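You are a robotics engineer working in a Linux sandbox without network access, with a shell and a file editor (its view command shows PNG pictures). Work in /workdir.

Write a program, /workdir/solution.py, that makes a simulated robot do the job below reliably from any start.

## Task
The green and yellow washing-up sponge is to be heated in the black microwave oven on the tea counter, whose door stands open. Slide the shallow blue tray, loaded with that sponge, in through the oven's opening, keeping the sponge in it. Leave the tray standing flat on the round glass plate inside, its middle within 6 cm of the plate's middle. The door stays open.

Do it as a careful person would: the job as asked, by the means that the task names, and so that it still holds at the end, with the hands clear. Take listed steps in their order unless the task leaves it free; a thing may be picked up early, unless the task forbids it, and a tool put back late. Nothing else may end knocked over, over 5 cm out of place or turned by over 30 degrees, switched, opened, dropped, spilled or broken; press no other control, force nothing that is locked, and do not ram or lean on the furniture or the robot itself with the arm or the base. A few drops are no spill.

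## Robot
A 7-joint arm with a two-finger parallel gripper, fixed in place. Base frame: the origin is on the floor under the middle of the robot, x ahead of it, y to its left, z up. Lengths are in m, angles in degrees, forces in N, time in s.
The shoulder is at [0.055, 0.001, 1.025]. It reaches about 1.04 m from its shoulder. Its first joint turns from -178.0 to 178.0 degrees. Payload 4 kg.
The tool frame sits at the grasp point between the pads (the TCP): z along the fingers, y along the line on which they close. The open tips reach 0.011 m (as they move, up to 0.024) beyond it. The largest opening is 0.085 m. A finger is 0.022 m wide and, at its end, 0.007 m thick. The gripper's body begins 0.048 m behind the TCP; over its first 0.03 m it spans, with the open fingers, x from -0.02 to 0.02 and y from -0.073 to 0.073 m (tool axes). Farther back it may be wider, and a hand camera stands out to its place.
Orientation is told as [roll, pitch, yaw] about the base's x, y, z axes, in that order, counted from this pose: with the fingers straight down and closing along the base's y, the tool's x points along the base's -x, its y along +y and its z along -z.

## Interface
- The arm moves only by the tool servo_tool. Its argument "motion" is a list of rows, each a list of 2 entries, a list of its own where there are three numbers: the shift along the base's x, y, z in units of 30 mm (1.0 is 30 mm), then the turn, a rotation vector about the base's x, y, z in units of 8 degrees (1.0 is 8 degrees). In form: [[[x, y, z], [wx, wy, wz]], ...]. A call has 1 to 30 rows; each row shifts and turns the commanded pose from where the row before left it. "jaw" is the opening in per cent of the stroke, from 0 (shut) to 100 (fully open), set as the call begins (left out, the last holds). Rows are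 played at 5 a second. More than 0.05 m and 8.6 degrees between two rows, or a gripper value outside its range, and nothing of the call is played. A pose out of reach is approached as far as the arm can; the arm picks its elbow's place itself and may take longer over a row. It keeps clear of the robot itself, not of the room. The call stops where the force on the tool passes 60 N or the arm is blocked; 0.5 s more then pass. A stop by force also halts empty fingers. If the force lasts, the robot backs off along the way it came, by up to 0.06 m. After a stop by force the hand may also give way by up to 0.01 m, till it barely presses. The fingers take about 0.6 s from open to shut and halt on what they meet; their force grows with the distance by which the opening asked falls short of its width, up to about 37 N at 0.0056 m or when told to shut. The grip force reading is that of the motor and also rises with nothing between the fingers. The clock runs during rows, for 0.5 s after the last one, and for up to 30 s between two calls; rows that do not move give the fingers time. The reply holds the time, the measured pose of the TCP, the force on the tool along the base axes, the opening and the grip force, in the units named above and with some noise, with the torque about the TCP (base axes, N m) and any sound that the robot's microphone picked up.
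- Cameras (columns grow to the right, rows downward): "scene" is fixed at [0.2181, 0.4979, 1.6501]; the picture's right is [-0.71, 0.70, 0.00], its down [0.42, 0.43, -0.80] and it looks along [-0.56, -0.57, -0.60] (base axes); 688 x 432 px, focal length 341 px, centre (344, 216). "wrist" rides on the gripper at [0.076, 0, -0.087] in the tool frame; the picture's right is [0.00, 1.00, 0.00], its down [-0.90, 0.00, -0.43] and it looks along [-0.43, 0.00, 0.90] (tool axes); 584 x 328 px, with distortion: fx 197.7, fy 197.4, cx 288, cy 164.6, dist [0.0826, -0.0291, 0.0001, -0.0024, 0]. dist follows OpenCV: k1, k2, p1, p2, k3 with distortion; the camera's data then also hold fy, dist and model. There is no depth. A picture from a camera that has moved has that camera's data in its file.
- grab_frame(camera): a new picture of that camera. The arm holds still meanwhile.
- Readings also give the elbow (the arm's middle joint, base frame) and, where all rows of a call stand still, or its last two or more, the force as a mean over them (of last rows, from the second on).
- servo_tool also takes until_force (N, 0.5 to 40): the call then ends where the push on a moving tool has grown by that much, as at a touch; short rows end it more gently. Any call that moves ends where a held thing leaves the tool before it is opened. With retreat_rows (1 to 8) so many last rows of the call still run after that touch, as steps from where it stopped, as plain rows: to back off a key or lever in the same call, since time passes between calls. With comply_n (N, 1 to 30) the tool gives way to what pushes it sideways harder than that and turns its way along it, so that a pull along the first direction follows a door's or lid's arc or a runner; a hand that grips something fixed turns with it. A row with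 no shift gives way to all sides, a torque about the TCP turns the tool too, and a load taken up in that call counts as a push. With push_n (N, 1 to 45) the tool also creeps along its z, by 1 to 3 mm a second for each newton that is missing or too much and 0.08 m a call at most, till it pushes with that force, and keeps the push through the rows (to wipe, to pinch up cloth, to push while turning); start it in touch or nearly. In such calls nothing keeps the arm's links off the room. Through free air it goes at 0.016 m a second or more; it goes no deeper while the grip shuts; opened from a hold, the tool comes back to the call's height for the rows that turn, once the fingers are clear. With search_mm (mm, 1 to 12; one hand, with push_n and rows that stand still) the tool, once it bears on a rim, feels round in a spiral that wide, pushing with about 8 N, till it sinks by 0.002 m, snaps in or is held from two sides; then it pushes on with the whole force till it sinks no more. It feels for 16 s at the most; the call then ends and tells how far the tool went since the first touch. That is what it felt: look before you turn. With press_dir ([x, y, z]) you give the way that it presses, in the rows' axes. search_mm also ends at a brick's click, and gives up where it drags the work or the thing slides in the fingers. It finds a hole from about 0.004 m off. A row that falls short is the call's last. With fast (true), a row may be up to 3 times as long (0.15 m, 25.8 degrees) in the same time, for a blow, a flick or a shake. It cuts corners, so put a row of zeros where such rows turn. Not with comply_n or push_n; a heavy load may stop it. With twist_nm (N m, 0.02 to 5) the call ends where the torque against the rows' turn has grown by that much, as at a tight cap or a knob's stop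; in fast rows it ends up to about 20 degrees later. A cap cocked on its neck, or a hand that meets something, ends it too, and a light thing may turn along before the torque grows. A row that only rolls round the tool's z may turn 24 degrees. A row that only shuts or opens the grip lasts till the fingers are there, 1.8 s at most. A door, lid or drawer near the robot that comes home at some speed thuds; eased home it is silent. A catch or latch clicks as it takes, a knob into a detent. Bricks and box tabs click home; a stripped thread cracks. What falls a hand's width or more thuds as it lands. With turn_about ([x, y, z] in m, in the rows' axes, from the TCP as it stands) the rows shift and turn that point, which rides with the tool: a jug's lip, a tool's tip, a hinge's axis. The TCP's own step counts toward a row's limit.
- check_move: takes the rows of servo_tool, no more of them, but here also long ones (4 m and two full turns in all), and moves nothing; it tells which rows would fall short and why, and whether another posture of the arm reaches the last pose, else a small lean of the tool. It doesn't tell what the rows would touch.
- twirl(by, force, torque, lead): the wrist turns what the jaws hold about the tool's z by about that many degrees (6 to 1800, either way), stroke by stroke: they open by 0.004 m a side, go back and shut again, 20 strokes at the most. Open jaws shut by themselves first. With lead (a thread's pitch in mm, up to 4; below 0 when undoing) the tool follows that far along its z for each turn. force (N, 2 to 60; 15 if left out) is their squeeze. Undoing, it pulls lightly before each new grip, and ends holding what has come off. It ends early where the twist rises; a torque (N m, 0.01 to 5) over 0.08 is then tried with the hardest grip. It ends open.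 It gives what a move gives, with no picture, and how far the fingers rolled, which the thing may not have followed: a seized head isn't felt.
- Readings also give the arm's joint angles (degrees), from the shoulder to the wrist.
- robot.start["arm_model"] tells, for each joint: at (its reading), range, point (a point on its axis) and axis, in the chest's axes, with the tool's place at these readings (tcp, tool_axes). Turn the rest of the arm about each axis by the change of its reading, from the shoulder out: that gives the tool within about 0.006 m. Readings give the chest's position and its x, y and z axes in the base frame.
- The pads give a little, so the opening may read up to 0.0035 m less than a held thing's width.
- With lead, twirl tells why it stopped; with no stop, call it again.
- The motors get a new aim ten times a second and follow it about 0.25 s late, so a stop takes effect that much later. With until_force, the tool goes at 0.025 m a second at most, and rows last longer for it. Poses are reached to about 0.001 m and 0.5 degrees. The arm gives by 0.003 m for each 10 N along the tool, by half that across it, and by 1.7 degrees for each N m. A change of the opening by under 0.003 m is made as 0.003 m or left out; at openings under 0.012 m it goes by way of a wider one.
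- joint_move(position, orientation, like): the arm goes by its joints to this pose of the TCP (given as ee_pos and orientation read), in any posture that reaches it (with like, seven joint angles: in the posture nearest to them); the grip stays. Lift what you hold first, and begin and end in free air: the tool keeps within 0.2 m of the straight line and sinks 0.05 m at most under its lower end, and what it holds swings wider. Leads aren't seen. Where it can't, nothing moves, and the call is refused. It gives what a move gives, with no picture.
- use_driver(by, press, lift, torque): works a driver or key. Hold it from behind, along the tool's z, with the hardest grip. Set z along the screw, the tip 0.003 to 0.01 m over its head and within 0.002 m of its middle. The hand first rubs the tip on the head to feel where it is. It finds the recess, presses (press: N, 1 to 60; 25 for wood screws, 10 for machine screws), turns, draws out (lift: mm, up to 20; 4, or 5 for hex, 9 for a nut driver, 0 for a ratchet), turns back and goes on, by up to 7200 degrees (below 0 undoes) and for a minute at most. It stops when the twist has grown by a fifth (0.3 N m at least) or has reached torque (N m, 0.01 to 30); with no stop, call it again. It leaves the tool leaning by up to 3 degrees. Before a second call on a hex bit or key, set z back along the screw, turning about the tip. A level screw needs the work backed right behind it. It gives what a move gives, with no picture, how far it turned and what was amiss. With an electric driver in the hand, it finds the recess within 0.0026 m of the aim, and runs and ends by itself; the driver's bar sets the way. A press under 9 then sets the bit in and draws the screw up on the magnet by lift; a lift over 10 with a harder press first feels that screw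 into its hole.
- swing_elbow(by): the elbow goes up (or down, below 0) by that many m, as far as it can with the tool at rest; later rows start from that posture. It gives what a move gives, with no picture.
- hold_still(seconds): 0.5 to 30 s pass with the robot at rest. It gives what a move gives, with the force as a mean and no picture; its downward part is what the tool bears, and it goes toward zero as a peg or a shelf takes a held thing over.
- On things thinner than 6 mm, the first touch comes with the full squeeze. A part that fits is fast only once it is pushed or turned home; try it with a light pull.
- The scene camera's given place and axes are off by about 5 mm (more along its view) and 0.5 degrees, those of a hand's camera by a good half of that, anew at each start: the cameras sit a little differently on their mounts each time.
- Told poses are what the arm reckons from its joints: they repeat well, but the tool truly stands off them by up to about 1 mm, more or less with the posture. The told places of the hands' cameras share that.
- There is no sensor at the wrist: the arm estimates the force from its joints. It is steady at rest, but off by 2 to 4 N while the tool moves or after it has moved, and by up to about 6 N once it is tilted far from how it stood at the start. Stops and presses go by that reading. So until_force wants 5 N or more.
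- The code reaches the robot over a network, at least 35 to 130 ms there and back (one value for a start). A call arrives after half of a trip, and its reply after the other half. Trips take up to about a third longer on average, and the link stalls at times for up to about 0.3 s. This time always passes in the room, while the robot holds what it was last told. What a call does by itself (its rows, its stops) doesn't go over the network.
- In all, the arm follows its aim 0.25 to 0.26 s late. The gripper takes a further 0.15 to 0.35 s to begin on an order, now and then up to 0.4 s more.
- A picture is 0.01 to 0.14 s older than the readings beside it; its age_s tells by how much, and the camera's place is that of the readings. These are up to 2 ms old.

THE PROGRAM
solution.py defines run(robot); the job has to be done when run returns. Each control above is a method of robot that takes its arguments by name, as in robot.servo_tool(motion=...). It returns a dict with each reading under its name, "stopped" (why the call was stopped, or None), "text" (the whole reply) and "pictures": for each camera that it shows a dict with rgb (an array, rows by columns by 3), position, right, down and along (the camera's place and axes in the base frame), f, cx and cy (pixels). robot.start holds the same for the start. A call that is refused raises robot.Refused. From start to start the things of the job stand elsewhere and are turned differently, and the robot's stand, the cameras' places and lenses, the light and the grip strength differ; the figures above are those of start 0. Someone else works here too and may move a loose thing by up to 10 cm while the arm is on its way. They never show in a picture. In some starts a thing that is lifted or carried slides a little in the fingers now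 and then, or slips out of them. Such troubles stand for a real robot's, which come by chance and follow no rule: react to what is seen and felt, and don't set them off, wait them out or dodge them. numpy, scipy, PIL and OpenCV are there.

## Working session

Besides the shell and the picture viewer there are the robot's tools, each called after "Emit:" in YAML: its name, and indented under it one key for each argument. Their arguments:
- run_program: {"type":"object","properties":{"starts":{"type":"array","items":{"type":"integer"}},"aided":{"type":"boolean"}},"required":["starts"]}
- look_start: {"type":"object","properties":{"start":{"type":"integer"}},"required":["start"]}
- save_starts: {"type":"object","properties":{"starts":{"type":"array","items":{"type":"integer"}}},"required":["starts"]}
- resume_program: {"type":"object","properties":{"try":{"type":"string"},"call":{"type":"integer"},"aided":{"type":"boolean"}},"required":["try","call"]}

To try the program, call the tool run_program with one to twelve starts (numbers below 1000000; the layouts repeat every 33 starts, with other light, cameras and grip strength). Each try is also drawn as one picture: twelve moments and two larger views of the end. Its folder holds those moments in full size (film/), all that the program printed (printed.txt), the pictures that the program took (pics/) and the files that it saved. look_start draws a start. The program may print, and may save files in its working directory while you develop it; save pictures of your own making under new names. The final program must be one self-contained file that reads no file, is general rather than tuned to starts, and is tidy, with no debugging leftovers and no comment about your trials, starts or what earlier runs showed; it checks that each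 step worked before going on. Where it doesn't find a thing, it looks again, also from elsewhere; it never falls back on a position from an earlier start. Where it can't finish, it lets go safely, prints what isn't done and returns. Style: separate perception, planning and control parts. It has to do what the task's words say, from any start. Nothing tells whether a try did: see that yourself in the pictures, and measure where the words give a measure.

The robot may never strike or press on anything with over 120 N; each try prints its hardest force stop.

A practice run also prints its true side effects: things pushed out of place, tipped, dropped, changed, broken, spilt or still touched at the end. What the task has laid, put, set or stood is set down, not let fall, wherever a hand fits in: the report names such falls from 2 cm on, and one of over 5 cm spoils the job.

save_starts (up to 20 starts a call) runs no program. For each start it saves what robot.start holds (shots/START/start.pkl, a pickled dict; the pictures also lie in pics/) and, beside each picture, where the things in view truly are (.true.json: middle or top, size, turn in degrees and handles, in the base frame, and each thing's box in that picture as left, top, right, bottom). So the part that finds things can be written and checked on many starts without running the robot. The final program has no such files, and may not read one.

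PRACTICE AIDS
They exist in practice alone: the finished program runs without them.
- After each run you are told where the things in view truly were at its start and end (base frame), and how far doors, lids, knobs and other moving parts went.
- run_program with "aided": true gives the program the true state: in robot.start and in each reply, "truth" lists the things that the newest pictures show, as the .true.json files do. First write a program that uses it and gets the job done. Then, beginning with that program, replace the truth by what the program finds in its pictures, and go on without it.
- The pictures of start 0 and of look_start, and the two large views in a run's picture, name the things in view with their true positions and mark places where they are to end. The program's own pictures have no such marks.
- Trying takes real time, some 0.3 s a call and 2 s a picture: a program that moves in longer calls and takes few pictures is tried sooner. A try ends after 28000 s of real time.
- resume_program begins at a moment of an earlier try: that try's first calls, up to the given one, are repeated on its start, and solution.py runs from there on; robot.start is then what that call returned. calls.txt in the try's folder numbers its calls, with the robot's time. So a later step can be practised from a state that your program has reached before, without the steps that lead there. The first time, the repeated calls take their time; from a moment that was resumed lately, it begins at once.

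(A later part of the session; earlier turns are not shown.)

```bash
cd /workdir && wc -l src/*.py && cat src/a_common.py src/e_job.py
```

```text
  116 src/a_common.py
  373 src/b_see.py
  512 src/c_plan.py
   88 src/d_arm.py
  326 src/e_job.py
   61 src/x_aided.py
   22 src/x_probe.py
   15 src/y_exp.py
   55 src/z_dev.py
 1568 total
"""Put the blue tray with the sponge on the glass plate of the open microwave oven.

The hand pinches a side wall of the tray at a low dip, so that hand and camera fit through the
opening. Lengths are in m and angles in degrees; a "frame" is a 4 x 4 rigid transform.
"""
import copy
import itertools
from dataclasses import dataclass
from functools import partial

import cv2
import numpy as np
from numpy.lib.stride_tricks import sliding_window_view
from scipy import ndimage
from scipy.optimize import least_squares
from scipy.spatial import KDTree
from scipy.spatial.transform import Rotation

# ======================================================================================
# Geometry and the shapes of the things
# ======================================================================================


def turn(axis, degrees):
    """Rotation matrices about axis 0, 1 or 2 for an angle or an array of angles."""
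    angle = np.radians(degrees)
    i, j = (axis + 1) % 3, (axis + 2) % 3
    matrix = np.zeros(np.shape(angle) + (3, 3))
    matrix[..., axis, axis] = 1
    matrix[..., i, i] = matrix[..., j, j] = np.cos(angle)
    matrix[..., j, i] = np.sin(angle)
    matrix[..., i, j] = -matrix[..., j, i]
    return matrix


def frame(position, axes=np.eye(3)):
    result = np.eye(4)
    result[:3, :3], result[:3, 3] = axes, position
    return result


def level_frame(position, yaw):
    return frame(position, turn(2, yaw))


def apply(transform, points):
    return np.asarray(points, float) @ transform[:3, :3].T + transform[:3, 3]


def inverse(transform):
    return np.linalg.inv(transform)


def wrap(degrees):
    return (degrees + 180) % 360 - 180


def yaw_of(transform):
    return np.degrees(np.arctan2(transform[1, 0], transform[0, 0]))


def level_grid(x, y, z):
    """The points at one height for all pairs of these x and y."""
    return np.stack(np.broadcast_arrays(x[:, None], y, z), -1)


def corners(box):
    """The eight corners of a box given as its x, y and z ranges."""
    return np.array(list(itertools.product(*box)), float)


# Oven frame: origin on the counter under the door's hinge, x into the oven, y to the left.
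COUNTER_HEIGHT, COUNTER_EDGE = 0.90, -0.21
OVEN_FRONT, OVEN_BACK, OVEN_RIGHT, OVEN_BOTTOM, OVEN_TOP = 0.0305, 0.355, -0.4555, 0.014, 0.268
OPENING_Y, OPENING_Z = (-0.331, -0.030), (0.038, 0.242)
LINING_LEFT, LINING_TOP = -0.010, 0.258  # outer edges of the pale band round the opening
BODY = ((OVEN_FRONT, OVEN_BACK), (OVEN_RIGHT, 0.0), (OVEN_BOTTOM, OVEN_TOP))
PANEL = ((0.001, OVEN_FRONT), (OVEN_RIGHT, -0.348), (OVEN_BOTTOM, OVEN_TOP))
DIALS = ((-0.030, 0.001), (-0.425, -0.380), (0.075, 0.215))
DOOR = ((0.0005, 0.028), (-0.343, 0.0), (0.015, 0.267))
DOOR_HANDLE = ((-0.047, 0.0), (-0.326, -0.309), (0.055, 0.227))
DOOR_OPEN = 100.0
PLATE_MIDDLE, PLATE_RADIUS = np.array([0.179, -0.181, 0.052]), 0.135
OVEN_PARTS = [PANEL, DIALS,
              (BODY[0], BODY[1], (-0.1, OPENING_Z[0])),
              (BODY[0], BODY[1], (OPENING_Z[1], OVEN_TOP)),
              (BODY[0], (OVEN_RIGHT, OPENING_Y[0]), (0, OVEN_TOP)),
              (BODY[0], (OPENING_Y[1], 0), (0, OVEN_TOP)),
              ((OVEN_BACK - 0.035, OVEN_BACK), BODY[1], (0, OVEN_TOP)),
              ((PLATE_MIDDLE[0] - PLATE_RADIUS, OVEN_BACK), BODY[1], (0, PLATE_MIDDLE[2]))]

# Tray frame: origin in the middle of its underside, x along its length.
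TRAY_HALF, TRAY_HEIGHT, TRAY_WALL = np.array([0.08, 0.06]), 0.03, 0.004
TRAY = ((-0.08, 0.08), (-0.06, 0.06), (0.0, TRAY_HEIGHT))
TRAY_OUTLINE = ((-0.0825, 0.0825), (-0.06, 0.06), (0.006, 0.029))  # with the lips at its ends
SPONGE_HALF, SPONGE_TOP = np.array([0.0475, 0.0325]), 0.035
HAND_CAMERA = np.array([0.076, 0.0, -0.087])  # in the tool frame
AJAR = 0.017  # opening of the jaws that straddles a wall of the tray beside the sponge


def is_inside(tray):
    x, y, z = tray[:3, 3]
    return x > OVEN_FRONT and OPENING_Y[0] < y < OPENING_Y[1] and z < OPENING_Z[1]


def is_before_oven(tray):
    return OVEN_RIGHT < tray[1, 3] < 0 and not is_inside(tray)


def off_plate(tray):
    return np.linalg.norm(tray[:2, 3] - PLATE_MIDDLE[:2])


def displacement(first, second):
    """How far any corner of the tray lies apart between two of its frames."""
    return np.linalg.norm(apply(first, corners(TRAY)) - apply(second, corners(TRAY)), axis=1).max()


class Setback(Exception):
    """A step did not work; the job goes on with a new look from above."""


class Unfinished(Exception):
    """The job cannot be carried on; the message says why."""


class Job:
    """The steps of the job, each checked before the next."""

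    BRISK, CAREFUL, CREEP, GENTLE = 0.12, 0.05, 0.025, 0.015  # speeds in m/s
    OVERVIEW = np.array([0.0, -5, 0, 75, 0, 56, 0])  # a posture high over everything
    BEARINGS = (-170, 45)  # of that posture; farther left it comes near the mast
    # Where to look for the tray: beside the door, before the oven, farther off, in the oven.
    SPOTS = [frame(point) for point in ((-0.06, 0.16, 0), (-0.08, -0.18, 0), (0.10, 0.22, 0),
                                        (-0.06, 0.40, 0), PLATE_MIDDLE)]
    PEEK = np.array([-0.08, -0.15, 0.16, 0, LOW_DIP, 0])  # a pose that looks into the oven

    def __init__(self, robot):
        self.arm, self.kinematics = Arm(robot), Kinematics(robot.start)
        self.mount = np.eye(4)
        self.oven = self.sight = self.planner = None
        self.tray = None  # its frame, where it last stood
        self.sponge = None  # its frame in the tray's
        self.grip = None
        self.held = None  # the tray's frame in the tool's, while it is held

    def do(self):
        self.find_oven()
        trouble, lost = "it stays short of the plate's middle", True
        for _ in range(10):
            try:
                if lost:
                    self.find_tray()
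                if off_plate(self.tray) < 0.04:
                    return self.rise()
                if is_inside(self.tray):
                    self.push_in()
                else:
                    self.transfer()
                lost = False
            except Setback as setback:
                trouble, lost = setback, True
                self.let_go()
        raise Unfinished(trouble)

    # ---- moving

    @property
    def tool(self):
        return inverse(self.oven) @ self.arm.tool

    @property
    def pose(self):
        return frame_pose(self.tool)

    def move(self, path, speed, **options):
        poses = densify([self.pose, *path], 0.03)[1:]
        return self.arm.follow([self.oven @ pose_frame(pose) for pose in poses], speed, **options)

    def room(self, path):
        return self.planner.rehearse([self.pose, *path], self.arm.joints, self.held)[0]

    def rise(self):
        if self.pose[2] < OVERHEAD - 0.01:
            self.move(self.planner.route(self.pose, self.arm.joints)[0], self.BRISK)

    def bearing(self, point):
        x, y, _ = point - self.kinematics.shoulder
        return np.degrees(np.arctan2(y, x))

    def swing(self, joints):
        clear = self.planner is None or self.planner.swing_room(self.arm.joints, joints) > 0.015
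        return clear and self.arm.take_posture(self.kinematics.tool(joints), joints)

    def take_overview(self, bearing):
        return self.swing(np.r_[np.clip(wrap(bearing), *self.BEARINGS), self.OVERVIEW[1:]])

    def take_posture(self, joints):
        """Rise and swing to these joint angles, if need be by way of the high posture."""
        self.rise()
        return self.swing(joints) or (self.take_overview(self.bearing(self.oven[:3, 3]))
                                      and self.swing(joints))

    def descend(self, posture, path):
        """Take the posture and follow the path down from it; False if there is no room for that."""
        if not self.take_posture(posture) or self.room(path) < 0.004:
            return False
        if not self.move(path, self.BRISK):
            raise Setback("the hand was stopped on its way down")
        return True

    def approach(self, pose):
        """Go to a pose before the opening: straight if there is room, else from above."""
        if self.pose[2] < OPENING_Z[1] and self.room([pose]) > Planner.LEAST:
            return self.move([pose], self.CAREFUL)
        for bend in (-1, 1):
            joints, _ = self.planner.postures(pose[None], bend)
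            if self.descend(*self.planner.descent(pose, joints[0])[:2]):
                return True
        return False

    def take_lookout(self, eye, target):
        return any(map(self.take_posture, self.planner.viewpoints(eye, target, self.arm.joints)))

    def face(self, place):
        """Bring the hand camera to where it would see a tray at this place."""
        if is_inside(place):
            return self.approach(self.PEEK)
        target = place[:3, 3]
        return self.take_lookout(target + [-0.11, -0.08 * (target[1] > 0), 0.40], target)

    # ---- looking

    def look(self):
        picture = self.arm.picture("wrist")
        return View(picture, self.arm.tool, self.mount)

    def adopt_oven(self, views, guess):
        """Fit the oven to the views, and take it as known if it fits."""
        oven, door_angle, mount, share = fit_oven(views, guess)
        if share > 0.55:
            self.oven, self.mount, self.sight = oven, mount, Sight(oven, door_angle)
            self.planner = Planner(self.kinematics, oven, door_angle)
        return share > 0.55

    def find_oven(self):
        """Look round from high up till the oven is seen, then measure it from close by."""
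        above = self.arm.tool
        above[2, 3] = max(above[2, 3], COUNTER_HEIGHT + OVEN_TOP + 0.072)
        self.arm.follow([above], self.BRISK)
        if not self.arm.is_at(above, 4):
            raise Unfinished("the hand could not be raised for a look round")
        self.arm.open_to(AJAR)
        shoulder, views = self.kinematics.shoulder, []
        for sweep in (0, -45, 45, -90, 90, -135, 135):
            bearing = self.bearing(above[:3, 3]) + sweep
            if not self.take_overview(bearing):
                continue
            views.append(self.look())
            guess, _ = search_oven([View(self.arm.picture("scene")), *views], shoulder)
            if self.take_overview(self.bearing(apply(guess, PLATE_MIDDLE))):
                views.append(self.look())
            guess, score = search_oven(views[-2:], shoulder)
            if score > 0.2 and self.adopt_oven(views, guess):
                close = []
                if self.take_lookout((-0.17, -0.18, 0.37), (0.04, -0.20, 0.15)):
                    close.append(self.look())
                if self.face(self.SPOTS[0]):
                    close.append(self.look())
                if close and self.adopt_oven(views + close, self.oven):
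                    return
        raise Unfinished("the open oven was not found")

    def adopt_tray(self, view, tray):
        """Take this frame as the tray's, if there is one and the sponge is seen in it."""
        sponge = None if tray is None else self.sight.find_sponge(view, tray)
        if sponge is not None:
            self.tray, self.sponge = tray, sponge
        return sponge is not None

    def find_tray(self):
        """Look for the tray from here and then from elsewhere, and map the things around it."""
        last = [] if self.tray is None else [self.tray]
        for spot in (None, *last, *self.SPOTS):
            if spot is not None and not self.face(spot):
                continue
            view = self.look()
            tray = self.sight.find_tray(view)
            if tray is not None and not self.sight.is_central(view, tray) and self.face(tray):
                view = self.look()
                tray = self.sight.find_tray(view)
            if self.adopt_tray(view, tray):
                return None if is_inside(tray) else self.map_clutter(view)
        raise Unfinished("the tray was not found with the sponge in it")

    def map_clutter(self, view):
        views = [view]
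        for step in self.planner.sidesteps(self.pose, self.arm.joints):
            self.move([step], self.BRISK)
            views.append(self.look())
        self.planner.set_clutter(self.sight.clutter(views, self.tray))

    def confirm_tray(self, expected, leeway):
        """Measure the standing tray anew; it has to be within the leeway of its expected frame."""
        view = self.look()
        tray = self.sight.find_tray(view)
        if tray is not None and abs(wrap(yaw_of(tray) - yaw_of(expected))) > 90:
            tray = tray @ level_frame([0, 0, 0], 180)
        if not self.adopt_tray(view, tray) or displacement(tray, expected) > leeway:
            raise Setback("the loaded tray is not where it was expected")

    def measure_hold(self):
        """Measure how the tray sits in the fingers; return how far it has sunk there."""
        if not self.arm.pinches_wall:
            raise Setback("the tray slipped out of the fingers")
        view = self.look()
        tray = self.sight.find_held_tray(view, self.tool @ self.grip.held)
        if tray is None:
            raise Setback("the tray is not seen in the hand as it should be")
        self.held = inverse(self.tool) @ tray
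        return (inverse(self.held) - inverse(self.grip.held))[2, 3]

    # ---- handling the tray

    def transfer(self):
        """Lift the tray once: into the oven, or to where it can be gripped for that."""
        for transfer in self.planner.transfers(self.tray):
            if self.descend(transfer.posture, transfer.descent):
                break
        else:
            raise Setback("no grip on the tray has room")
        self.grip, place = transfer.grip, transfer.places[-1]
        self.pick_up(transfer.carry[0])
        self.carry(transfer.carry[1:])
        if is_inside(place):
            place = self.slide_in(transfer.places[1:])
        self.set_down(place)
        self.confirm_tray(place, 0.05)

    def pick_up(self, lifted):
        """Pinch the tray and lift it to this pose; take it anew if it slips or sinks far."""
        planned = self.tray
        for _ in range(4):
            self.confirm_tray(planned, 0.015)
            if not self.grip.spares(self.sponge):
                self.push_sponge_aside()
                self.confirm_tray(planned, 0.015)
            way_in = self.grip.way_out(self.tray)[::-1]
            self.move(way_in, self.CREEP, until_force=10)
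            if self.pose[2] < way_in[-1][2] + 0.005:
                self.arm.open_to(0)
            if self.arm.pinches_wall:
                self.held = self.grip.held
                if (self.move([lifted], self.CAREFUL) and self.arm.pinches_wall
                        and self.measure_hold() < 0.010):
                    return
            self.set_down(self.tray)
        raise Setback("the tray does not stay in the fingers")

    def push_sponge_aside(self):
        self.arm.open_to(0)
        swept = self.move(self.grip.sweep(self.tray), self.GENTLE, until_force=10)
        self.arm.open_to(AJAR)
        if not swept:
            raise Setback("the sponge lies in the fingers' way")

    def carry(self, path):
        if self.room(path) < 0.002:
            path, room = self.planner.route(self.pose, self.arm.joints, path[-1], self.held)
            if room < 0:
                raise Setback("there is no room to carry the tray")
        if not self.move(path, self.BRISK):
            raise Setback("the tray was stopped or lost on its way")
        self.measure_hold()

    def slide_in(self, places):
        """Pass the tray through the opening, as far as the hand fits; return its place there."""
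        if self.move([holding(place, self.held) for place in places[:2]], self.CAREFUL):
            self.measure_hold()
            glides = [[shifted(holding(place, self.held), up=height) for place in places[2:]]
                      for height in (0.010, 0.008, 0.006, 0.004)]
            glide = max(glides, key=self.room)
            if self.room(glide) > 0.0025:
                self.move(glide, self.CREEP, until_force=10)
        self.measure_hold()
        place = place_on_plate(self.tool @ self.held)
        if place is None:
            raise Setback("the tray was stopped in the opening")
        return place

    def push_in(self):
        """Push the tray, which stands on the plate, on toward the middle."""
        path = push_path(self.tray)
        if not self.approach(path[0]) or self.room(path) < 0.002:
            raise Setback("there is no room to push the tray")
        self.move(path, self.CREEP, until_force=10)
        self.move([shifted(self.pose, -0.02), path[0]], self.CAREFUL)
        self.confirm_tray(self.tray, PLATE_RADIUS)

    def set_down(self, place):
        """Lower the tray, if it is still held, till it stands; open the jaws and draw them away."""
        if self.arm.pinches_wall:
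            goal = shifted(holding(place, self.held), up=-0.0015)
            for force in (6, 12):
                self.move([goal], self.GENTLE, until_force=force)
                if self.pose[2] < goal[2] + 0.004:
                    break
        self.tray, self.held = place, None
        self.arm.open_to(AJAR)
        way_out = self.grip.way_out(place, self.pose)
        if not self.move(way_out, self.CREEP, until_force=12):
            self.move([shifted(self.pose, -0.01), way_out[-1]], self.CREEP)

    def let_go(self):
        """Put a held tray on the nearest safe place, and bring the hand up into free air."""
        if self.held is not None:
            tray = self.tool @ self.held
            place = place_on_plate(tray)
            if place is None and self.arm.pinches_wall:
                place = self.tray if tray[1, 3] > 0 else self.planner.regrip_place(
                    self.grip, self.pose[3], np.sign(self.arm.joints[5]))
                over = shifted(holding(place, self.held), up=HOVER)
                path, _ = self.planner.route(self.pose, self.arm.joints, over, self.held)
                self.move(path, self.CAREFUL)
            if place is None:
                self.held = None
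                self.arm.open_to(AJAR)
            else:
                self.set_down(place)
        if self.planner is not None:
            self.rise()


def run(robot):
    job = Job(robot)
    try:
        job.do()
    except (Unfinished, robot.Refused) as reason:
        print(f"Not done: the loaded tray is not in place on the oven's plate: {reason}.")
        job.let_go()
    else:
        print(f"Done: the tray stands {100 * off_plate(job.tray):.1f} cm from the plate's middle.")
```

```bash
cd /workdir && cat src/c_plan.py
```

```text
# ======================================================================================
# Planning. A "pose" is (x, y, z, heading, dip, roll) of the tool in the oven frame.
# ======================================================================================

LEVEL_TOOL = np.array([[0.0, 0, 1], [0, -1, 0], [1, 0, 0]])  # fingers along x, camera on top
POSE_SCALE = np.array([1, 1, 1, 0.003, 0.003, 0.003])  # metres that a degree is worth
FINGER_TIP, FINGER_HALF = 0.024, 0.011  # beyond the TCP, and to either side of it
LOW_DIP = 29.0  # lets the fingers clear the tray's near wall and the camera the oven's roof
HOVER = 0.038  # from a grip up to where the fingers are clear of the tray
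OVERHEAD = OVEN_TOP + 0.096  # from this height on the hand is in free air


def mirrored(balls):
    return np.array(sorted({(x, s * y, z, r) for x, y, z, r in balls for s in (1, -1)}))


# Balls (x, y, z, radius) that cover the nearly shut hand (tool frame) and the tray (its frame).
HAND_BALLS = mirrored([
    (0, 0.007, 0.013, 0.013), (0, 0.008, -0.005, 0.014), (0, 0.020, -0.028, 0.021),
    (0, 0.035, -0.050, 0.021), (0, 0.048, -0.068, 0.020), (0, 0, -0.075, 0.030),
    (0, 0.010, -0.100, 0.038), (0, 0, -0.130, 0.040), (0, 0, -0.160, 0.041),
    (0, 0, -0.190, 0.041), (0, 0, -0.220, 0.041), (0, 0, -0.250, 0.045), (0, 0, -0.280, 0.052),
    (-0.043, 0, -0.090, 0.016), (-0.043, 0, -0.106, 0.016),
    (0.079, 0, -0.099, 0.021), (0.060, 0, -0.150, 0.020), (0.060, 0.030, -0.150, 0.020)])
TRAY_BALLS = np.array(
    [(x, y, 0.015, 0.015) for x in np.linspace(-0.066, 0.066, 5)
     for y in np.linspace(-0.046, 0.046, 4)] + [(*point, 0.0) for point in corners(TRAY)])
# The camera mast of the robot's stand, in the base frame.
MAST_AXIS, MAST_RADIUS = np.array([-0.06, 0.18]), 0.028
MAST_HEAD = ((-0.08, 0.05), (0.10, 0.26), (1.48, 1.59))


def pose_axes(poses):
    poses = np.asarray(poses, float)
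    return turn(2, poses[..., 3]) @ turn(0, poses[..., 5]) @ turn(1, poses[..., 4]) @ LEVEL_TOOL


def pose_frame(pose):
    return frame(pose[:3], pose_axes(pose))


def frame_pose(tool):
    heading, roll, dip = Rotation.from_matrix(tool[:3, :3] @ LEVEL_TOOL.T).as_euler("ZXY", True)
    return np.array([*tool[:3, 3], heading, dip, roll])


def shifted(pose, ahead=0.0, left=0.0, up=0.0):
    return pose + np.r_[turn(2, pose[3]) @ [ahead, left, up], 0, 0, 0]


def finger_depth(dip):
    """How far the shut fingers reach below the TCP."""
    return FINGER_TIP * np.sin(np.radians(dip)) + FINGER_HALF * abs(np.cos(np.radians(dip)))


def holding(place, held):
    """The unrolled pose that brings a tray to the place; "held" is its frame in the tool's."""
    pose = frame_pose(place @ inverse(held)) * [1, 1, 1, 1, 1, 0]
    points = apply(pose_frame(pose) @ held, corners(TRAY))
    pose[:3] += place[:3, 3] - [*points.mean(0)[:2], points[:, 2].min()]
    return pose


def densify(path, step=0.007):
    """Poses along a path, no farther apart than the step."""
    result = [np.asarray(path[0], float)]
    for pose in path[1:]:
        change = pose - result[-1]
        change[3] = wrap(change[3])
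        count = int(np.linalg.norm(change * POSE_SCALE) / step) + 1
        result.extend(result[-1] + np.outer(np.arange(1, count + 1) / count, change))
    return np.array(result)


def box_distance(x, y, z, box):
    gaps = [np.maximum(low - value, value - high) for value, (low, high) in zip((x, y, z), box)]
    outside = np.sqrt(sum(np.maximum(gap, 0) ** 2 for gap in gaps))
    return outside + np.minimum(np.maximum(np.maximum(gaps[0], gaps[1]), gaps[2]), 0)


class Kinematics:
    """The arm as a ball shoulder, an elbow and a ball wrist, in the base frame."""

    AXES = ((2, 1), (1, 1), (2, -1), (1, 1), (2, -1), (1, 1), (2, -1))

    def __init__(self, start):
        model = start["arm_model"]
        points = np.array([*model["point"], model["tcp"]]) + start["chest position"]
        self.shoulder = np.array([*points[0, :2], points[1, 2]])
        self.upper, self.fore, self.hand = np.linalg.norm(np.diff(points[1::2], axis=0), axis=1)
        self.limits = np.array(model["range"])

    def chain(self, joints):
        """A point on each joint's axis followed by the TCP, the joints' axes, the tool's axes."""
        lengths = (0, 0, self.upper, 0, self.fore, 0, self.hand)
        points, axes, link = [self.shoulder + 0 * joints[..., :3]], [], np.eye(3)
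        for index, ((axis, sign), length) in enumerate(zip(self.AXES, lengths)):
            link = link @ turn(axis, sign * joints[..., index])
            axes.append(sign * link[..., axis])
            points.append(points[-1] + length * link[..., 2])
        return np.stack(points, -2), np.stack(axes, -2), link * [-1, -1, 1]

    def tool(self, joints):
        points, _, axes = self.chain(joints)
        return frame(points[-1], axes)

    def solve(self, position, axes, bend, swivel):
        """Joint angles for a sign of the wrist's bend and a swivel of the elbow from the top."""
        def ball_joint(matrix, sign):
            return [np.arctan2(sign * matrix[..., 1, 2], sign * matrix[..., 0, 2]),
                    sign * np.arccos(np.clip(matrix[..., 2, 2], -1, 1)),
                    np.arctan2(sign * matrix[..., 2, 1], -sign * matrix[..., 2, 0])]

        x, y, z = np.moveaxis(position - self.hand * axes[..., 2] - self.shoulder, -1, 0)
        excess = x * x + y * y + z * z - self.upper ** 2 - self.fore ** 2
        fold = np.arccos(np.clip(excess / (2 * self.upper * self.fore), -1, 1))
        bearing, slope, lift = np.degrees([
            np.arctan2(y, x), np.arctan2(np.hypot(x, y), z),
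            np.arctan2(self.fore * np.sin(fold), self.upper + self.fore * np.cos(fold))])
        upper = turn(2, bearing) @ turn(1, slope) @ turn(2, swivel) @ turn(1, -lift)
        wrist = np.swapaxes(upper @ turn(1, np.degrees(fold)), -1, -2) @ axes * [-1, -1, 1]
        angles = ball_joint(upper, np.where(slope < lift, -1, 1)) + [fold] + ball_joint(wrist, bend)
        return np.degrees(np.stack(angles, -1)) * [sign for _, sign in self.AXES]

    def track(self, joints, positions, axes):
        """The joint angles along a run of tool poses, moved least, as the robot moves them."""
        joints = joints + np.zeros(positions.shape[:-2] + (7,))
        result = []
        for step in range(positions.shape[-2]):
            points, pivots, tool = self.chain(joints)
            levers = points[..., -1:, :] - points[..., :-1, :]
            rates = np.concatenate([np.cross(pivots, levers), pivots], -1)
            twist = axes[..., step, :, :] @ np.swapaxes(tool, -1, -2)
            twist = (twist - np.swapaxes(twist, -1, -2))[..., (2, 0, 1), (1, 2, 0)] / 2
            error = np.concatenate([positions[..., step, :] - points[..., -1, :], twist], -1)
            gram = np.swapaxes(rates, -1, -2) @ rates + 1e-4 * np.eye(6)
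            joints = joints + np.degrees(rates @ np.linalg.solve(gram, error[..., None]))[..., 0]
            result.append(joints)
        return np.stack(result, -2)

    def link_balls(self, joints):
        """Centres and radii of balls that cover the upper arm, elbow, forearm and wrist."""
        points, pivots, _ = self.chain(joints)
        elbow, wrist = points[..., 3, :], points[..., 5, :]
        balls = [(elbow + share * (self.shoulder - elbow), 0.055) for share in (0.2, 0.35, 0.5)]
        balls += [(elbow + side * pivots[..., 3, :], 0.058) for side in (-0.03, 0.03)]
        balls += [(elbow + share * (wrist - elbow), radius) for share, radius in (
            (0.2, 0.062), (0.37, 0.053), (0.53, 0.047), (0.68, 0.047), (0.83, 0.054))]
        balls += [(wrist + side * pivots[..., 5, :], 0.045) for side in (-0.025, 0.025)]
        centres, radii = zip(*balls)
        return np.stack(centres, -2), np.array(radii)

    def joint_room(self, joints):
        """How far the joints are from their ends, as a length."""
        spare = np.minimum(joints - self.limits[:, 0], self.limits[:, 1] - joints)
        return np.minimum((spare * [2, 2, 2, 4, 1.5, 3, 1.5]).min(-1), joints[..., 3] - 6) / 1000


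@dataclass(frozen=True)
class Grip:
    """A pinch of the left (side 1) or right (-1) wall, seen so many quarter turns from x."""
    quarter: int
    side: int
    dip: float
    along: float

    @property
    def held(self):
        """The tray's frame in the tool frame."""
        heading = 90.0 * self.quarter
        across = self.side * (TRAY_HALF[1 - self.quarter % 2] - TRAY_WALL / 2)
        position = turn(2, heading) @ [self.along, across, 0.008 + finger_depth(self.dip)]
        return inverse(pose_frame([*position, heading, self.dip, 0.0]))

    def pose(self, tray):
        return holding(tray, self.held)

    def spares(self, sponge):
        """Whether the inner finger passes by the sponge, given as its frame in the tray's."""
        top = level_grid(*(np.linspace(-half, half, 20) for half in SPONGE_HALF), 0)
        points = apply(self.held @ sponge, top)
        return not np.any((np.abs(points[..., 1]) < 0.018) & (np.linalg.norm(points, axis=2) < 0.03))

    def sweep(self, tray):
        """Poses that take the shut fingers in over the wall and push the sponge away from it."""
        steps = ((-0.006, HOVER), (-0.006, 0.0235), (0.011, 0.0235), (0.012, 0.019), (0.016, 0.019),
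                 (0.011, HOVER), (0, HOVER))
        return [shifted(self.pose(tray), 0, -self.side * inward, up) for inward, up in steps]

    def way_out(self, tray, pose=None):
        """Poses from the grip, or from this pose, till the hand is clear of tray and oven."""
        grip = self.pose(tray)
        path = [grip if pose is None else pose]
        steps = ((0, 0, 0), (0, HOVER, 0))
        if is_inside(tray):  # a flatter hand lifts the fingers and keeps the camera low
            steps = ((0, 0, 0), (0, 0.012, 5), (0.015, 0.024, 12), (0.08, 0.028, 12),
                     (0.115, 0.04, 5))
        for back, up, flatter in steps:
            step = shifted(path[0], -back, 0.003 * self.side)
            step[2], step[4] = max(step[2], grip[2] + up), min(step[4], self.dip - flatter)
            path.append(step)
        return path


LOW_GRIPS = [Grip(quarter, side, LOW_DIP, 0.052 - TRAY_HALF[quarter % 2])
             for quarter in range(4) for side in (1, -1)]
STEEP_GRIPS = [Grip(quarter, side, dip, along) for quarter in range(4) for side in (1, -1)
               for dip in (38, 50, 62, 75, 88, 100, 115) for along in (-0.02, 0.0, 0.025)]


@dataclass
class Transfer:
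    """One lift of the tray: into the oven, or to a place on the counter for a new grip."""
    grip: Grip
    posture: np.ndarray  # joint angles at the top of the descent
    descent: list
    carry: list
    places: list  # the tray's frames from the end of the carry to where it is set down


def entry_places(yaw):
    """The tray's frames: before and in the opening, over and on the plate's edge, at its middle."""
    nose = apply(level_frame([0, 0, 0], yaw), corners(TRAY))[:, 0].max()
    x, y, z = PLATE_MIDDLE
    lag = max(TRAY_HALF[0] - nose - 0.005, 0)
    return [level_frame([depth - lag, y, z + height], yaw) for depth, height in (
        (-0.065, 0.10), (0.02, 0.045), (0.072, 0.025), (0.078, 0), (x - 0.022, 0))]


def place_on_plate(tray):
    """The frame on the plate under a carried tray, or None if it would not stand there."""
    if is_inside(tray) and off_plate(tray) < PLATE_RADIUS - 0.008:
        return level_frame([*tray[:2, 3], PLATE_MIDDLE[2]], yaw_of(tray))
    return None


def push_path(tray):
    """Poses that put the fingertips behind a tray on the plate and push it to the middle."""
    x, y, _ = PLATE_MIDDLE - tray[:3, 3]
    quarter = round((np.degrees(np.arctan2(y, abs(x))) - yaw_of(tray)) / 90)
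    heading = wrap(yaw_of(tray) + 90 * quarter)
    first = shifted(np.array([*tray[:3, 3], heading, LOW_DIP, 0]), -TRAY_HALF[quarter % 2] - 0.027,
                    up=finger_depth(LOW_DIP) + 0.004)
    last = first + [x - 0.015, y, 0, 0, 0, 0]
    return [shifted(first, -0.015, up=HOVER), shifted(first, -0.015), first, last]


class Planner:
    """Finds grips and paths that keep the arm, the hand and its load clear of the room."""

    LOW, HIGH, CELL = np.array([-0.65, -0.65, 0.0]), np.array([0.40, 0.70, 0.50]), 0.005
    WANTED, AMPLE, LEAST = 0.045, 0.017, 0.007  # room to the nearest obstacle

    def __init__(self, kinematics, oven, door_angle):
        self.kinematics, self.oven = kinematics, oven
        self.shoulder = apply(inverse(oven), kinematics.shoulder)
        self.random = np.random.default_rng(0)
        x, y, z = np.ix_(*(np.arange(low, high, self.CELL).astype(np.float32)
                           for low, high in zip(self.LOW, self.HIGH)))
        cos, sin, _ = turn(2, door_angle)[:, 0].astype(np.float32)
        swung = (cos * x - sin * y, sin * x + cos * y, z)
        self.fixed = np.minimum(box_distance(*swung, DOOR), box_distance(*swung, DOOR_HANDLE))
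        for box in OVEN_PARTS:
            self.fixed = np.minimum(self.fixed, box_distance(x, y, z, np.float32(box)))
        self.field = self.fixed

    # ---- room

    def set_clutter(self, points):
        """Take these points of loose things, and all that is below them, as obstacles."""
        cells = np.round((points - self.LOW) / self.CELL).astype(int)
        cells = cells[((cells >= 0) & (cells < self.fixed.shape)).all(1)]
        self.field = self.fixed.copy()
        if len(cells):
            low = np.maximum(cells.min(0) - 22, 0) * [1, 1, 0]
            part = self.field[tuple(map(slice, low, cells.max(0) + 23))]
            free = np.ones(part.shape, bool)
            for x, y, z in cells - low:
                free[x, y, :z + 1] = False
            np.minimum(part, ndimage.distance_transform_edt(free) * self.CELL, out=part)

    def distance(self, points):
        cells = np.moveaxis((points - self.LOW) / self.CELL, -1, 0)
        return ndimage.map_coordinates(self.field, cells, order=1, mode="nearest")

    def in_base(self, poses):
        return apply(self.oven, poses[..., :3]), self.oven[:3, :3] @ pose_axes(poses)

    def rooms(self, poses, joints, held=None):
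        """Along the last axis, the room of: joints, arm to mast, arm, hand, hand to counter, load."""
        axes = np.swapaxes(pose_axes(poses), -1, -2)
        links, radii = self.kinematics.link_balls(joints)
        mast = np.minimum(np.linalg.norm(links[..., :2] - MAST_AXIS, axis=-1) - MAST_RADIUS,
                          box_distance(*np.moveaxis(links, -1, 0), MAST_HEAD))
        links = apply(inverse(self.oven), links)
        parts = [mast - radii, np.minimum(self.distance(links), links[..., 2]) - radii]
        hand, radii = poses[..., None, :3] + HAND_BALLS[:, :3] @ axes, HAND_BALLS[:, 3]
        parts += [self.distance(hand) - radii, 4 * (hand[..., 2] - radii)]
        if held is not None:
            load = poses[..., None, :3] + apply(held, TRAY_BALLS[:, :3]) @ axes
            load[..., 2] -= np.clip((load[..., 2] - 0.1) / 4, 0, 0.02)  # it may sink in the fingers
            parts.append(np.minimum(self.distance(load), load[..., 2] + 0.02) - TRAY_BALLS[:, 3])
        wrist = poses[..., :3] - self.kinematics.hand * axes[..., 2, :] - self.shoulder
        reach = self.kinematics.upper + self.kinematics.fore - np.linalg.norm(wrist, axis=-1)
        joint_room = np.minimum(self.kinematics.joint_room(joints), 2 * reach)
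        return np.stack([joint_room] + [part.min(-1) for part in parts], -1)

    def rehearse(self, path, joints, held=None, parts=None):
        """The least room along a path that begins at these joint angles, and the last angles.

        Only the first so many parts of the rooms count, if that is given.
        """
        poses = densify(path)
        joints = self.kinematics.track(joints, *self.in_base(poses))
        return self.rooms(poses, joints, held)[:, :parts].min(), joints[-1]

    def postures(self, poses, bend, swivels=(0, -15, 15, -30, 30, -50, 50)):
        """For each pose the roomiest joint angles with this bend of the wrist, and their room."""
        joints = np.array([self.kinematics.solve(*self.in_base(poses), bend, swivel)
                           for swivel in swivels])
        rooms = np.array([self.rooms(poses, angles) for angles in joints])
        strain = self.strain(rooms) + 0.01 * np.abs(swivels)[:, None]
        choice = strain.argmin(0), np.arange(len(poses))
        return joints[choice], rooms[choice].min(-1)

    def strain(self, rooms):
        """A cost that grows steeply as the rooms along the last axis shrink."""
        lack = np.maximum(1 - rooms / self.WANTED, 0)
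        return 30 * (lack * np.minimum(lack, 1.5) ** 3).sum(-1)

    def swing_room(self, joints, goal):
        """The least room while all joints turn evenly to the goal."""
        steps = np.linspace(joints, goal, 25)
        to_oven = inverse(self.oven)
        poses = np.array([frame_pose(to_oven @ self.kinematics.tool(step)) for step in steps])
        return self.rooms(poses, steps)[:, 2:].min()

    # ---- paths

    def route(self, start, joints, goal=None, held=None):
        """A short, roomy path and its least room. With no goal it leads up into free air."""
        end = np.r_[start[:2], max(OVERHEAD, start[2]), start[3:]] if goal is None else goal.copy()
        end[3] = start[3] + wrap(end[3] - start[3])
        best = [start, end]
        best_room = self.rehearse(best, joints, held)[0]
        enough = min(0.022, self.rooms(start, joints, held).min() - 0.002)
        if best_room >= enough:
            return best, best_room
        seeds = []
        across = goal is not None and start[1] * end[1] < 0
        for radial in (0.0, 0.5, 1.0):
            seed = start + np.outer([0, 0.1, 0.5, 0.9, 1, 1] if across else np.arange(1, 7) / 6,
                                    end - start)
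            if across:
                seed[1:4, 2] = OVEN_TOP + 0.085
                seed[[0, 4], 2] = (seed[[0, 4], 2] + seed[2, 2]) / 2
            ease = radial * np.array([0, 0.7, 1, 0.7, 0.3, 0] if goal is not None
                                     else [0, 0.1, 0.3, 0.6, 0.9, 1])
            outward = seed[:, :2] - self.shoulder[:2]
            bearing = np.degrees(np.arctan2(outward[:, 1], outward[:, 0]))
            seed[:, 3] += ease * np.clip(wrap(bearing - seed[:, 3]), -35, 35)
            seed[:, 4] -= ease * np.clip(seed[:, 4] - 45, 0, 40 if held is None else 20)
            seed[:, 0] -= ease * np.clip(seed[:, 0] + 0.12, 0, 0.1)
            seeds.append(seed)
        for seed in seeds:
            path = self.improve(start, joints, seed, goal is None, held)
            room = self.rehearse(path, joints, held)[0]
            if room > best_room:
                best, best_room = path, room
            if best_room >= min(enough, self.AMPLE):
                break
        return best, best_room

    def improve(self, start, joints, vias, free_end, held, count=60):
        """Cross-entropy search over the poses of a path."""
        spread = np.tile([0.025, 0.025, 0.025, 10, 6, 4], (len(vias), 1))
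        spread[-1] *= np.array([1, 1, 0, 1, 1, 1]) * free_end
        shares = np.arange(1, 8)[:, None] / 7
        best = vias
        for _ in range(40):
            tries = vias + spread * self.random.standard_normal((count,) + vias.shape)
            tries[0], tries[1] = best, vias
            paths = np.concatenate([np.tile(start, (count, 1, 1)), tries], 1)
            legs = np.diff(paths, axis=1)
            lengths = np.linalg.norm(legs * POSE_SCALE, axis=-1)
            poses = (paths[:, :-1, None] + shares * legs[:, :, None]).reshape(count, -1, 6)
            angles = self.kinematics.track(joints, *self.in_base(poses))
            strain = 1 + self.strain(self.rooms(poses, angles, held))
            if held is not None:
                axes = pose_axes(poses)
                tilt = np.degrees(np.arccos(np.clip(axes[..., 2, :] @ held[:3, 2], -1, 1)))
                overhang = COUNTER_EDGE + 0.09 - poses[..., 0] - axes[..., 0, :] @ held[:3, 3]
                strain += tilt / 5 + (tilt / 16) ** 4 + 40 * np.maximum(overhang, 0)
            weights = np.repeat(lengths + 0.03, len(shares), axis=1) / len(shares)
            travel = np.abs(np.diff(angles, axis=1)).max(-1)
            cost = ((weights * strain).sum(1) + 0.1 * strain[:, -1] + 2 * (lengths ** 2).sum(1)
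                    + 1e-4 * (travel * np.minimum(travel, 30)).sum(1))
            elite = tries[np.argsort(cost)[:count // 6]]
            spread = 0.7 * spread + 0.3 * np.sqrt(((elite - vias) ** 2).mean(0))
            best, vias = elite[0], elite.mean(0)
        return [start, *best]

    def viewpoints(self, eye, target, joints, count=1500):
        """Postures, best first, from which the hand camera sees the target from near the eye."""
        poses = self.random.uniform([-0.1, -0.1, -0.05, -30, 15, 0], [0.1, 0.1, 0.05, 100, 85, 0],
                                    (count, 6))
        poses[:, :3] *= self.random.uniform(0, 1.5, (count, 1))
        off = np.linalg.norm(poses[:, :3], axis=1)
        poses[:, :3] += eye
        poses[:, 2] = np.maximum(poses[:, 2], OVERHEAD)
        sight = np.einsum("ni,nij->nj", target - poses[:, :3], pose_axes(poses)) - HAND_CAMERA
        sight /= np.linalg.norm(sight, axis=1, keepdims=True)
        cost = (off / 0.04) ** 2 + (((sight - [-0.12, 0, 1]) / [0.1, 0.25, 0.1]) ** 2).sum(1)
        angles, costs = [], []
        for bend in (1, -1):
            postures, rooms = self.postures(poses, bend, (0, -25, 25))
            angles.extend(postures)
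            costs.extend(cost + 3 * self.strain(rooms[:, None])
                         + np.abs(postures - joints).max(1) / 40)
        return [angles[index] for index in np.argsort(costs)[:6]]

    def sidesteps(self, pose, joints):
        """Two roomy poses close by, at right angles, for pictures that give depth."""
        steps = [pose + np.r_[turn(2, angle) @ [0.06, 0, 0], 0, 0, 0] for angle in range(0, 360, 45)]
        rooms = np.array([self.rehearse([pose, step], joints)[0] for step in steps])
        best = np.minimum(rooms, np.roll(rooms, 2)).argmax()
        return steps[best], steps[best - 2]

    # ---- transfers

    def holds(self, grips, tray):
        """(room, grip, joint angles over the grip) of the grips that the arm can take."""
        poses = np.array([grip.pose(tray) for grip in grips])
        result = []
        for bend in (-1, 1):
            for grip, joints, room in zip(grips, *self.postures(poses, bend)):
                if room >= self.LEAST:
                    room, joints = self.rehearse(grip.way_out(tray), joints)
                    result.append((room, grip, joints))
        return result

    def regrip_places(self):
        """Frames on the counter before the oven, and the room for a low grip at each."""
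        places = [level_frame([x, y, 0], yaw) for x in (-0.11, -0.09, -0.075)
                  for y in np.arange(-0.29, -0.10, 0.03) for yaw in (-20, -10, 0, 10, 20, 30, 40)]
        own = [(self.distance(apply(place, TRAY_BALLS[:, :3])) - TRAY_BALLS[:, 3]).min()
               for place in places]
        rooms = [self.postures(np.array([grip.pose(place) for place in places]), -1, (0,))[1]
                 for grip in LOW_GRIPS[:2]]
        return places, np.minimum(own, np.max(rooms, 0))

    def regrip_place(self, grip, heading, bend):
        """The place that suits both this grip and the low one that is to follow."""
        places, rooms = self.regrip_places()
        places += [place @ level_frame([0, 0, 0], 180) for place in places]
        poses = np.array([grip.pose(place) for place in places])
        rooms = np.minimum(np.tile(rooms, 2), self.postures(poses, bend, (0,))[1])
        awkward = (wrap(poses[:, 3] - heading) / 30) ** 2 + np.abs(poses[:, 1] + 0.18) / 0.1
        return places[np.argmax(np.minimum(rooms, 0.03) - 0.001 * awkward)]

    def lift_off(self, pose, joints, held):
        """A pose over the grip that also takes the tray away from what it stands close to."""
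        shifts = np.array([(x, y, HOVER, 0, 0, 0) for x in (0, -0.01, 0.01)
                           for y in (0, -0.008, 0.008, -0.016, 0.016)])
        strain = self.strain(self.rooms(pose + shifts, np.tile(joints, (len(shifts), 1)), held))
        return pose + shifts[np.argmin(strain + 100 * np.linalg.norm(shifts[:, :2], axis=1))]

    def descent(self, pose, joints):
        """A posture in free air, the path down to this pose and these joint angles, its room."""
        ascent, room = self.route(pose, joints)
        return self.rehearse(ascent, joints)[1], ascent[::-1], room

    def complete(self, tray, grip, joints):
        """The whole transfer with this grip, and its least room."""
        held, way_out = grip.held, grip.way_out(tray)
        pose, hover = way_out[0], way_out[-1]
        if grip.dip == LOW_DIP:
            places = entry_places(-90.0 * grip.quarter)
        else:
            place = self.regrip_place(grip, hover[3], np.sign(joints[5]))
            places = [frame([0, 0, HOVER]) @ place, place]
        ending = [*map(grip.pose, places), *grip.way_out(places[-1])]
        lifted = self.lift_off(pose, joints, held)
        lifted_joints = self.rehearse([*way_out[::-1], lifted], joints)[1]
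        carry, room = self.route(lifted, lifted_joints, ending[0], held)
        room = min(room, self.rehearse(carry + ending, lifted_joints, parts=3)[0])
        if room < self.LEAST:
            return None, 0.0
        posture, descent, descent_room = self.descent(hover, joints)
        return Transfer(grip, posture, descent, carry, places), min(room, descent_room)

    def transfers(self, tray):
        """Yield ways to move the tray: roomy ones first, and of those the direct ones first."""
        def merit(hold):
            room, grip, joints = hold
            wrist = np.abs(joints[[4, 6]]).max() / 90
            return min(room, 0.028) - 0.002 * (grip.quarter % 2 + grip.dip / 40 + wrist)

        tight = []
        for grips, tries in ((LOW_GRIPS, 3), (STEEP_GRIPS, 6)):
            holds = sorted(self.holds(grips, tray), key=merit, reverse=True)
            for room, grip, joints in holds[:1] + holds[:tries]:  # the best gets a second search
                transfer, path_room = self.complete(tray, grip, joints)
                room = min(room, path_room + 0.002)
                if room >= (self.LEAST if is_before_oven(tray) else self.AMPLE):
                    yield transfer
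                elif room >= self.LEAST:
                    tight.append((room, transfer))
        for _, transfer in sorted(tight, key=lambda entry: -entry[0]):
            yield transfer
```

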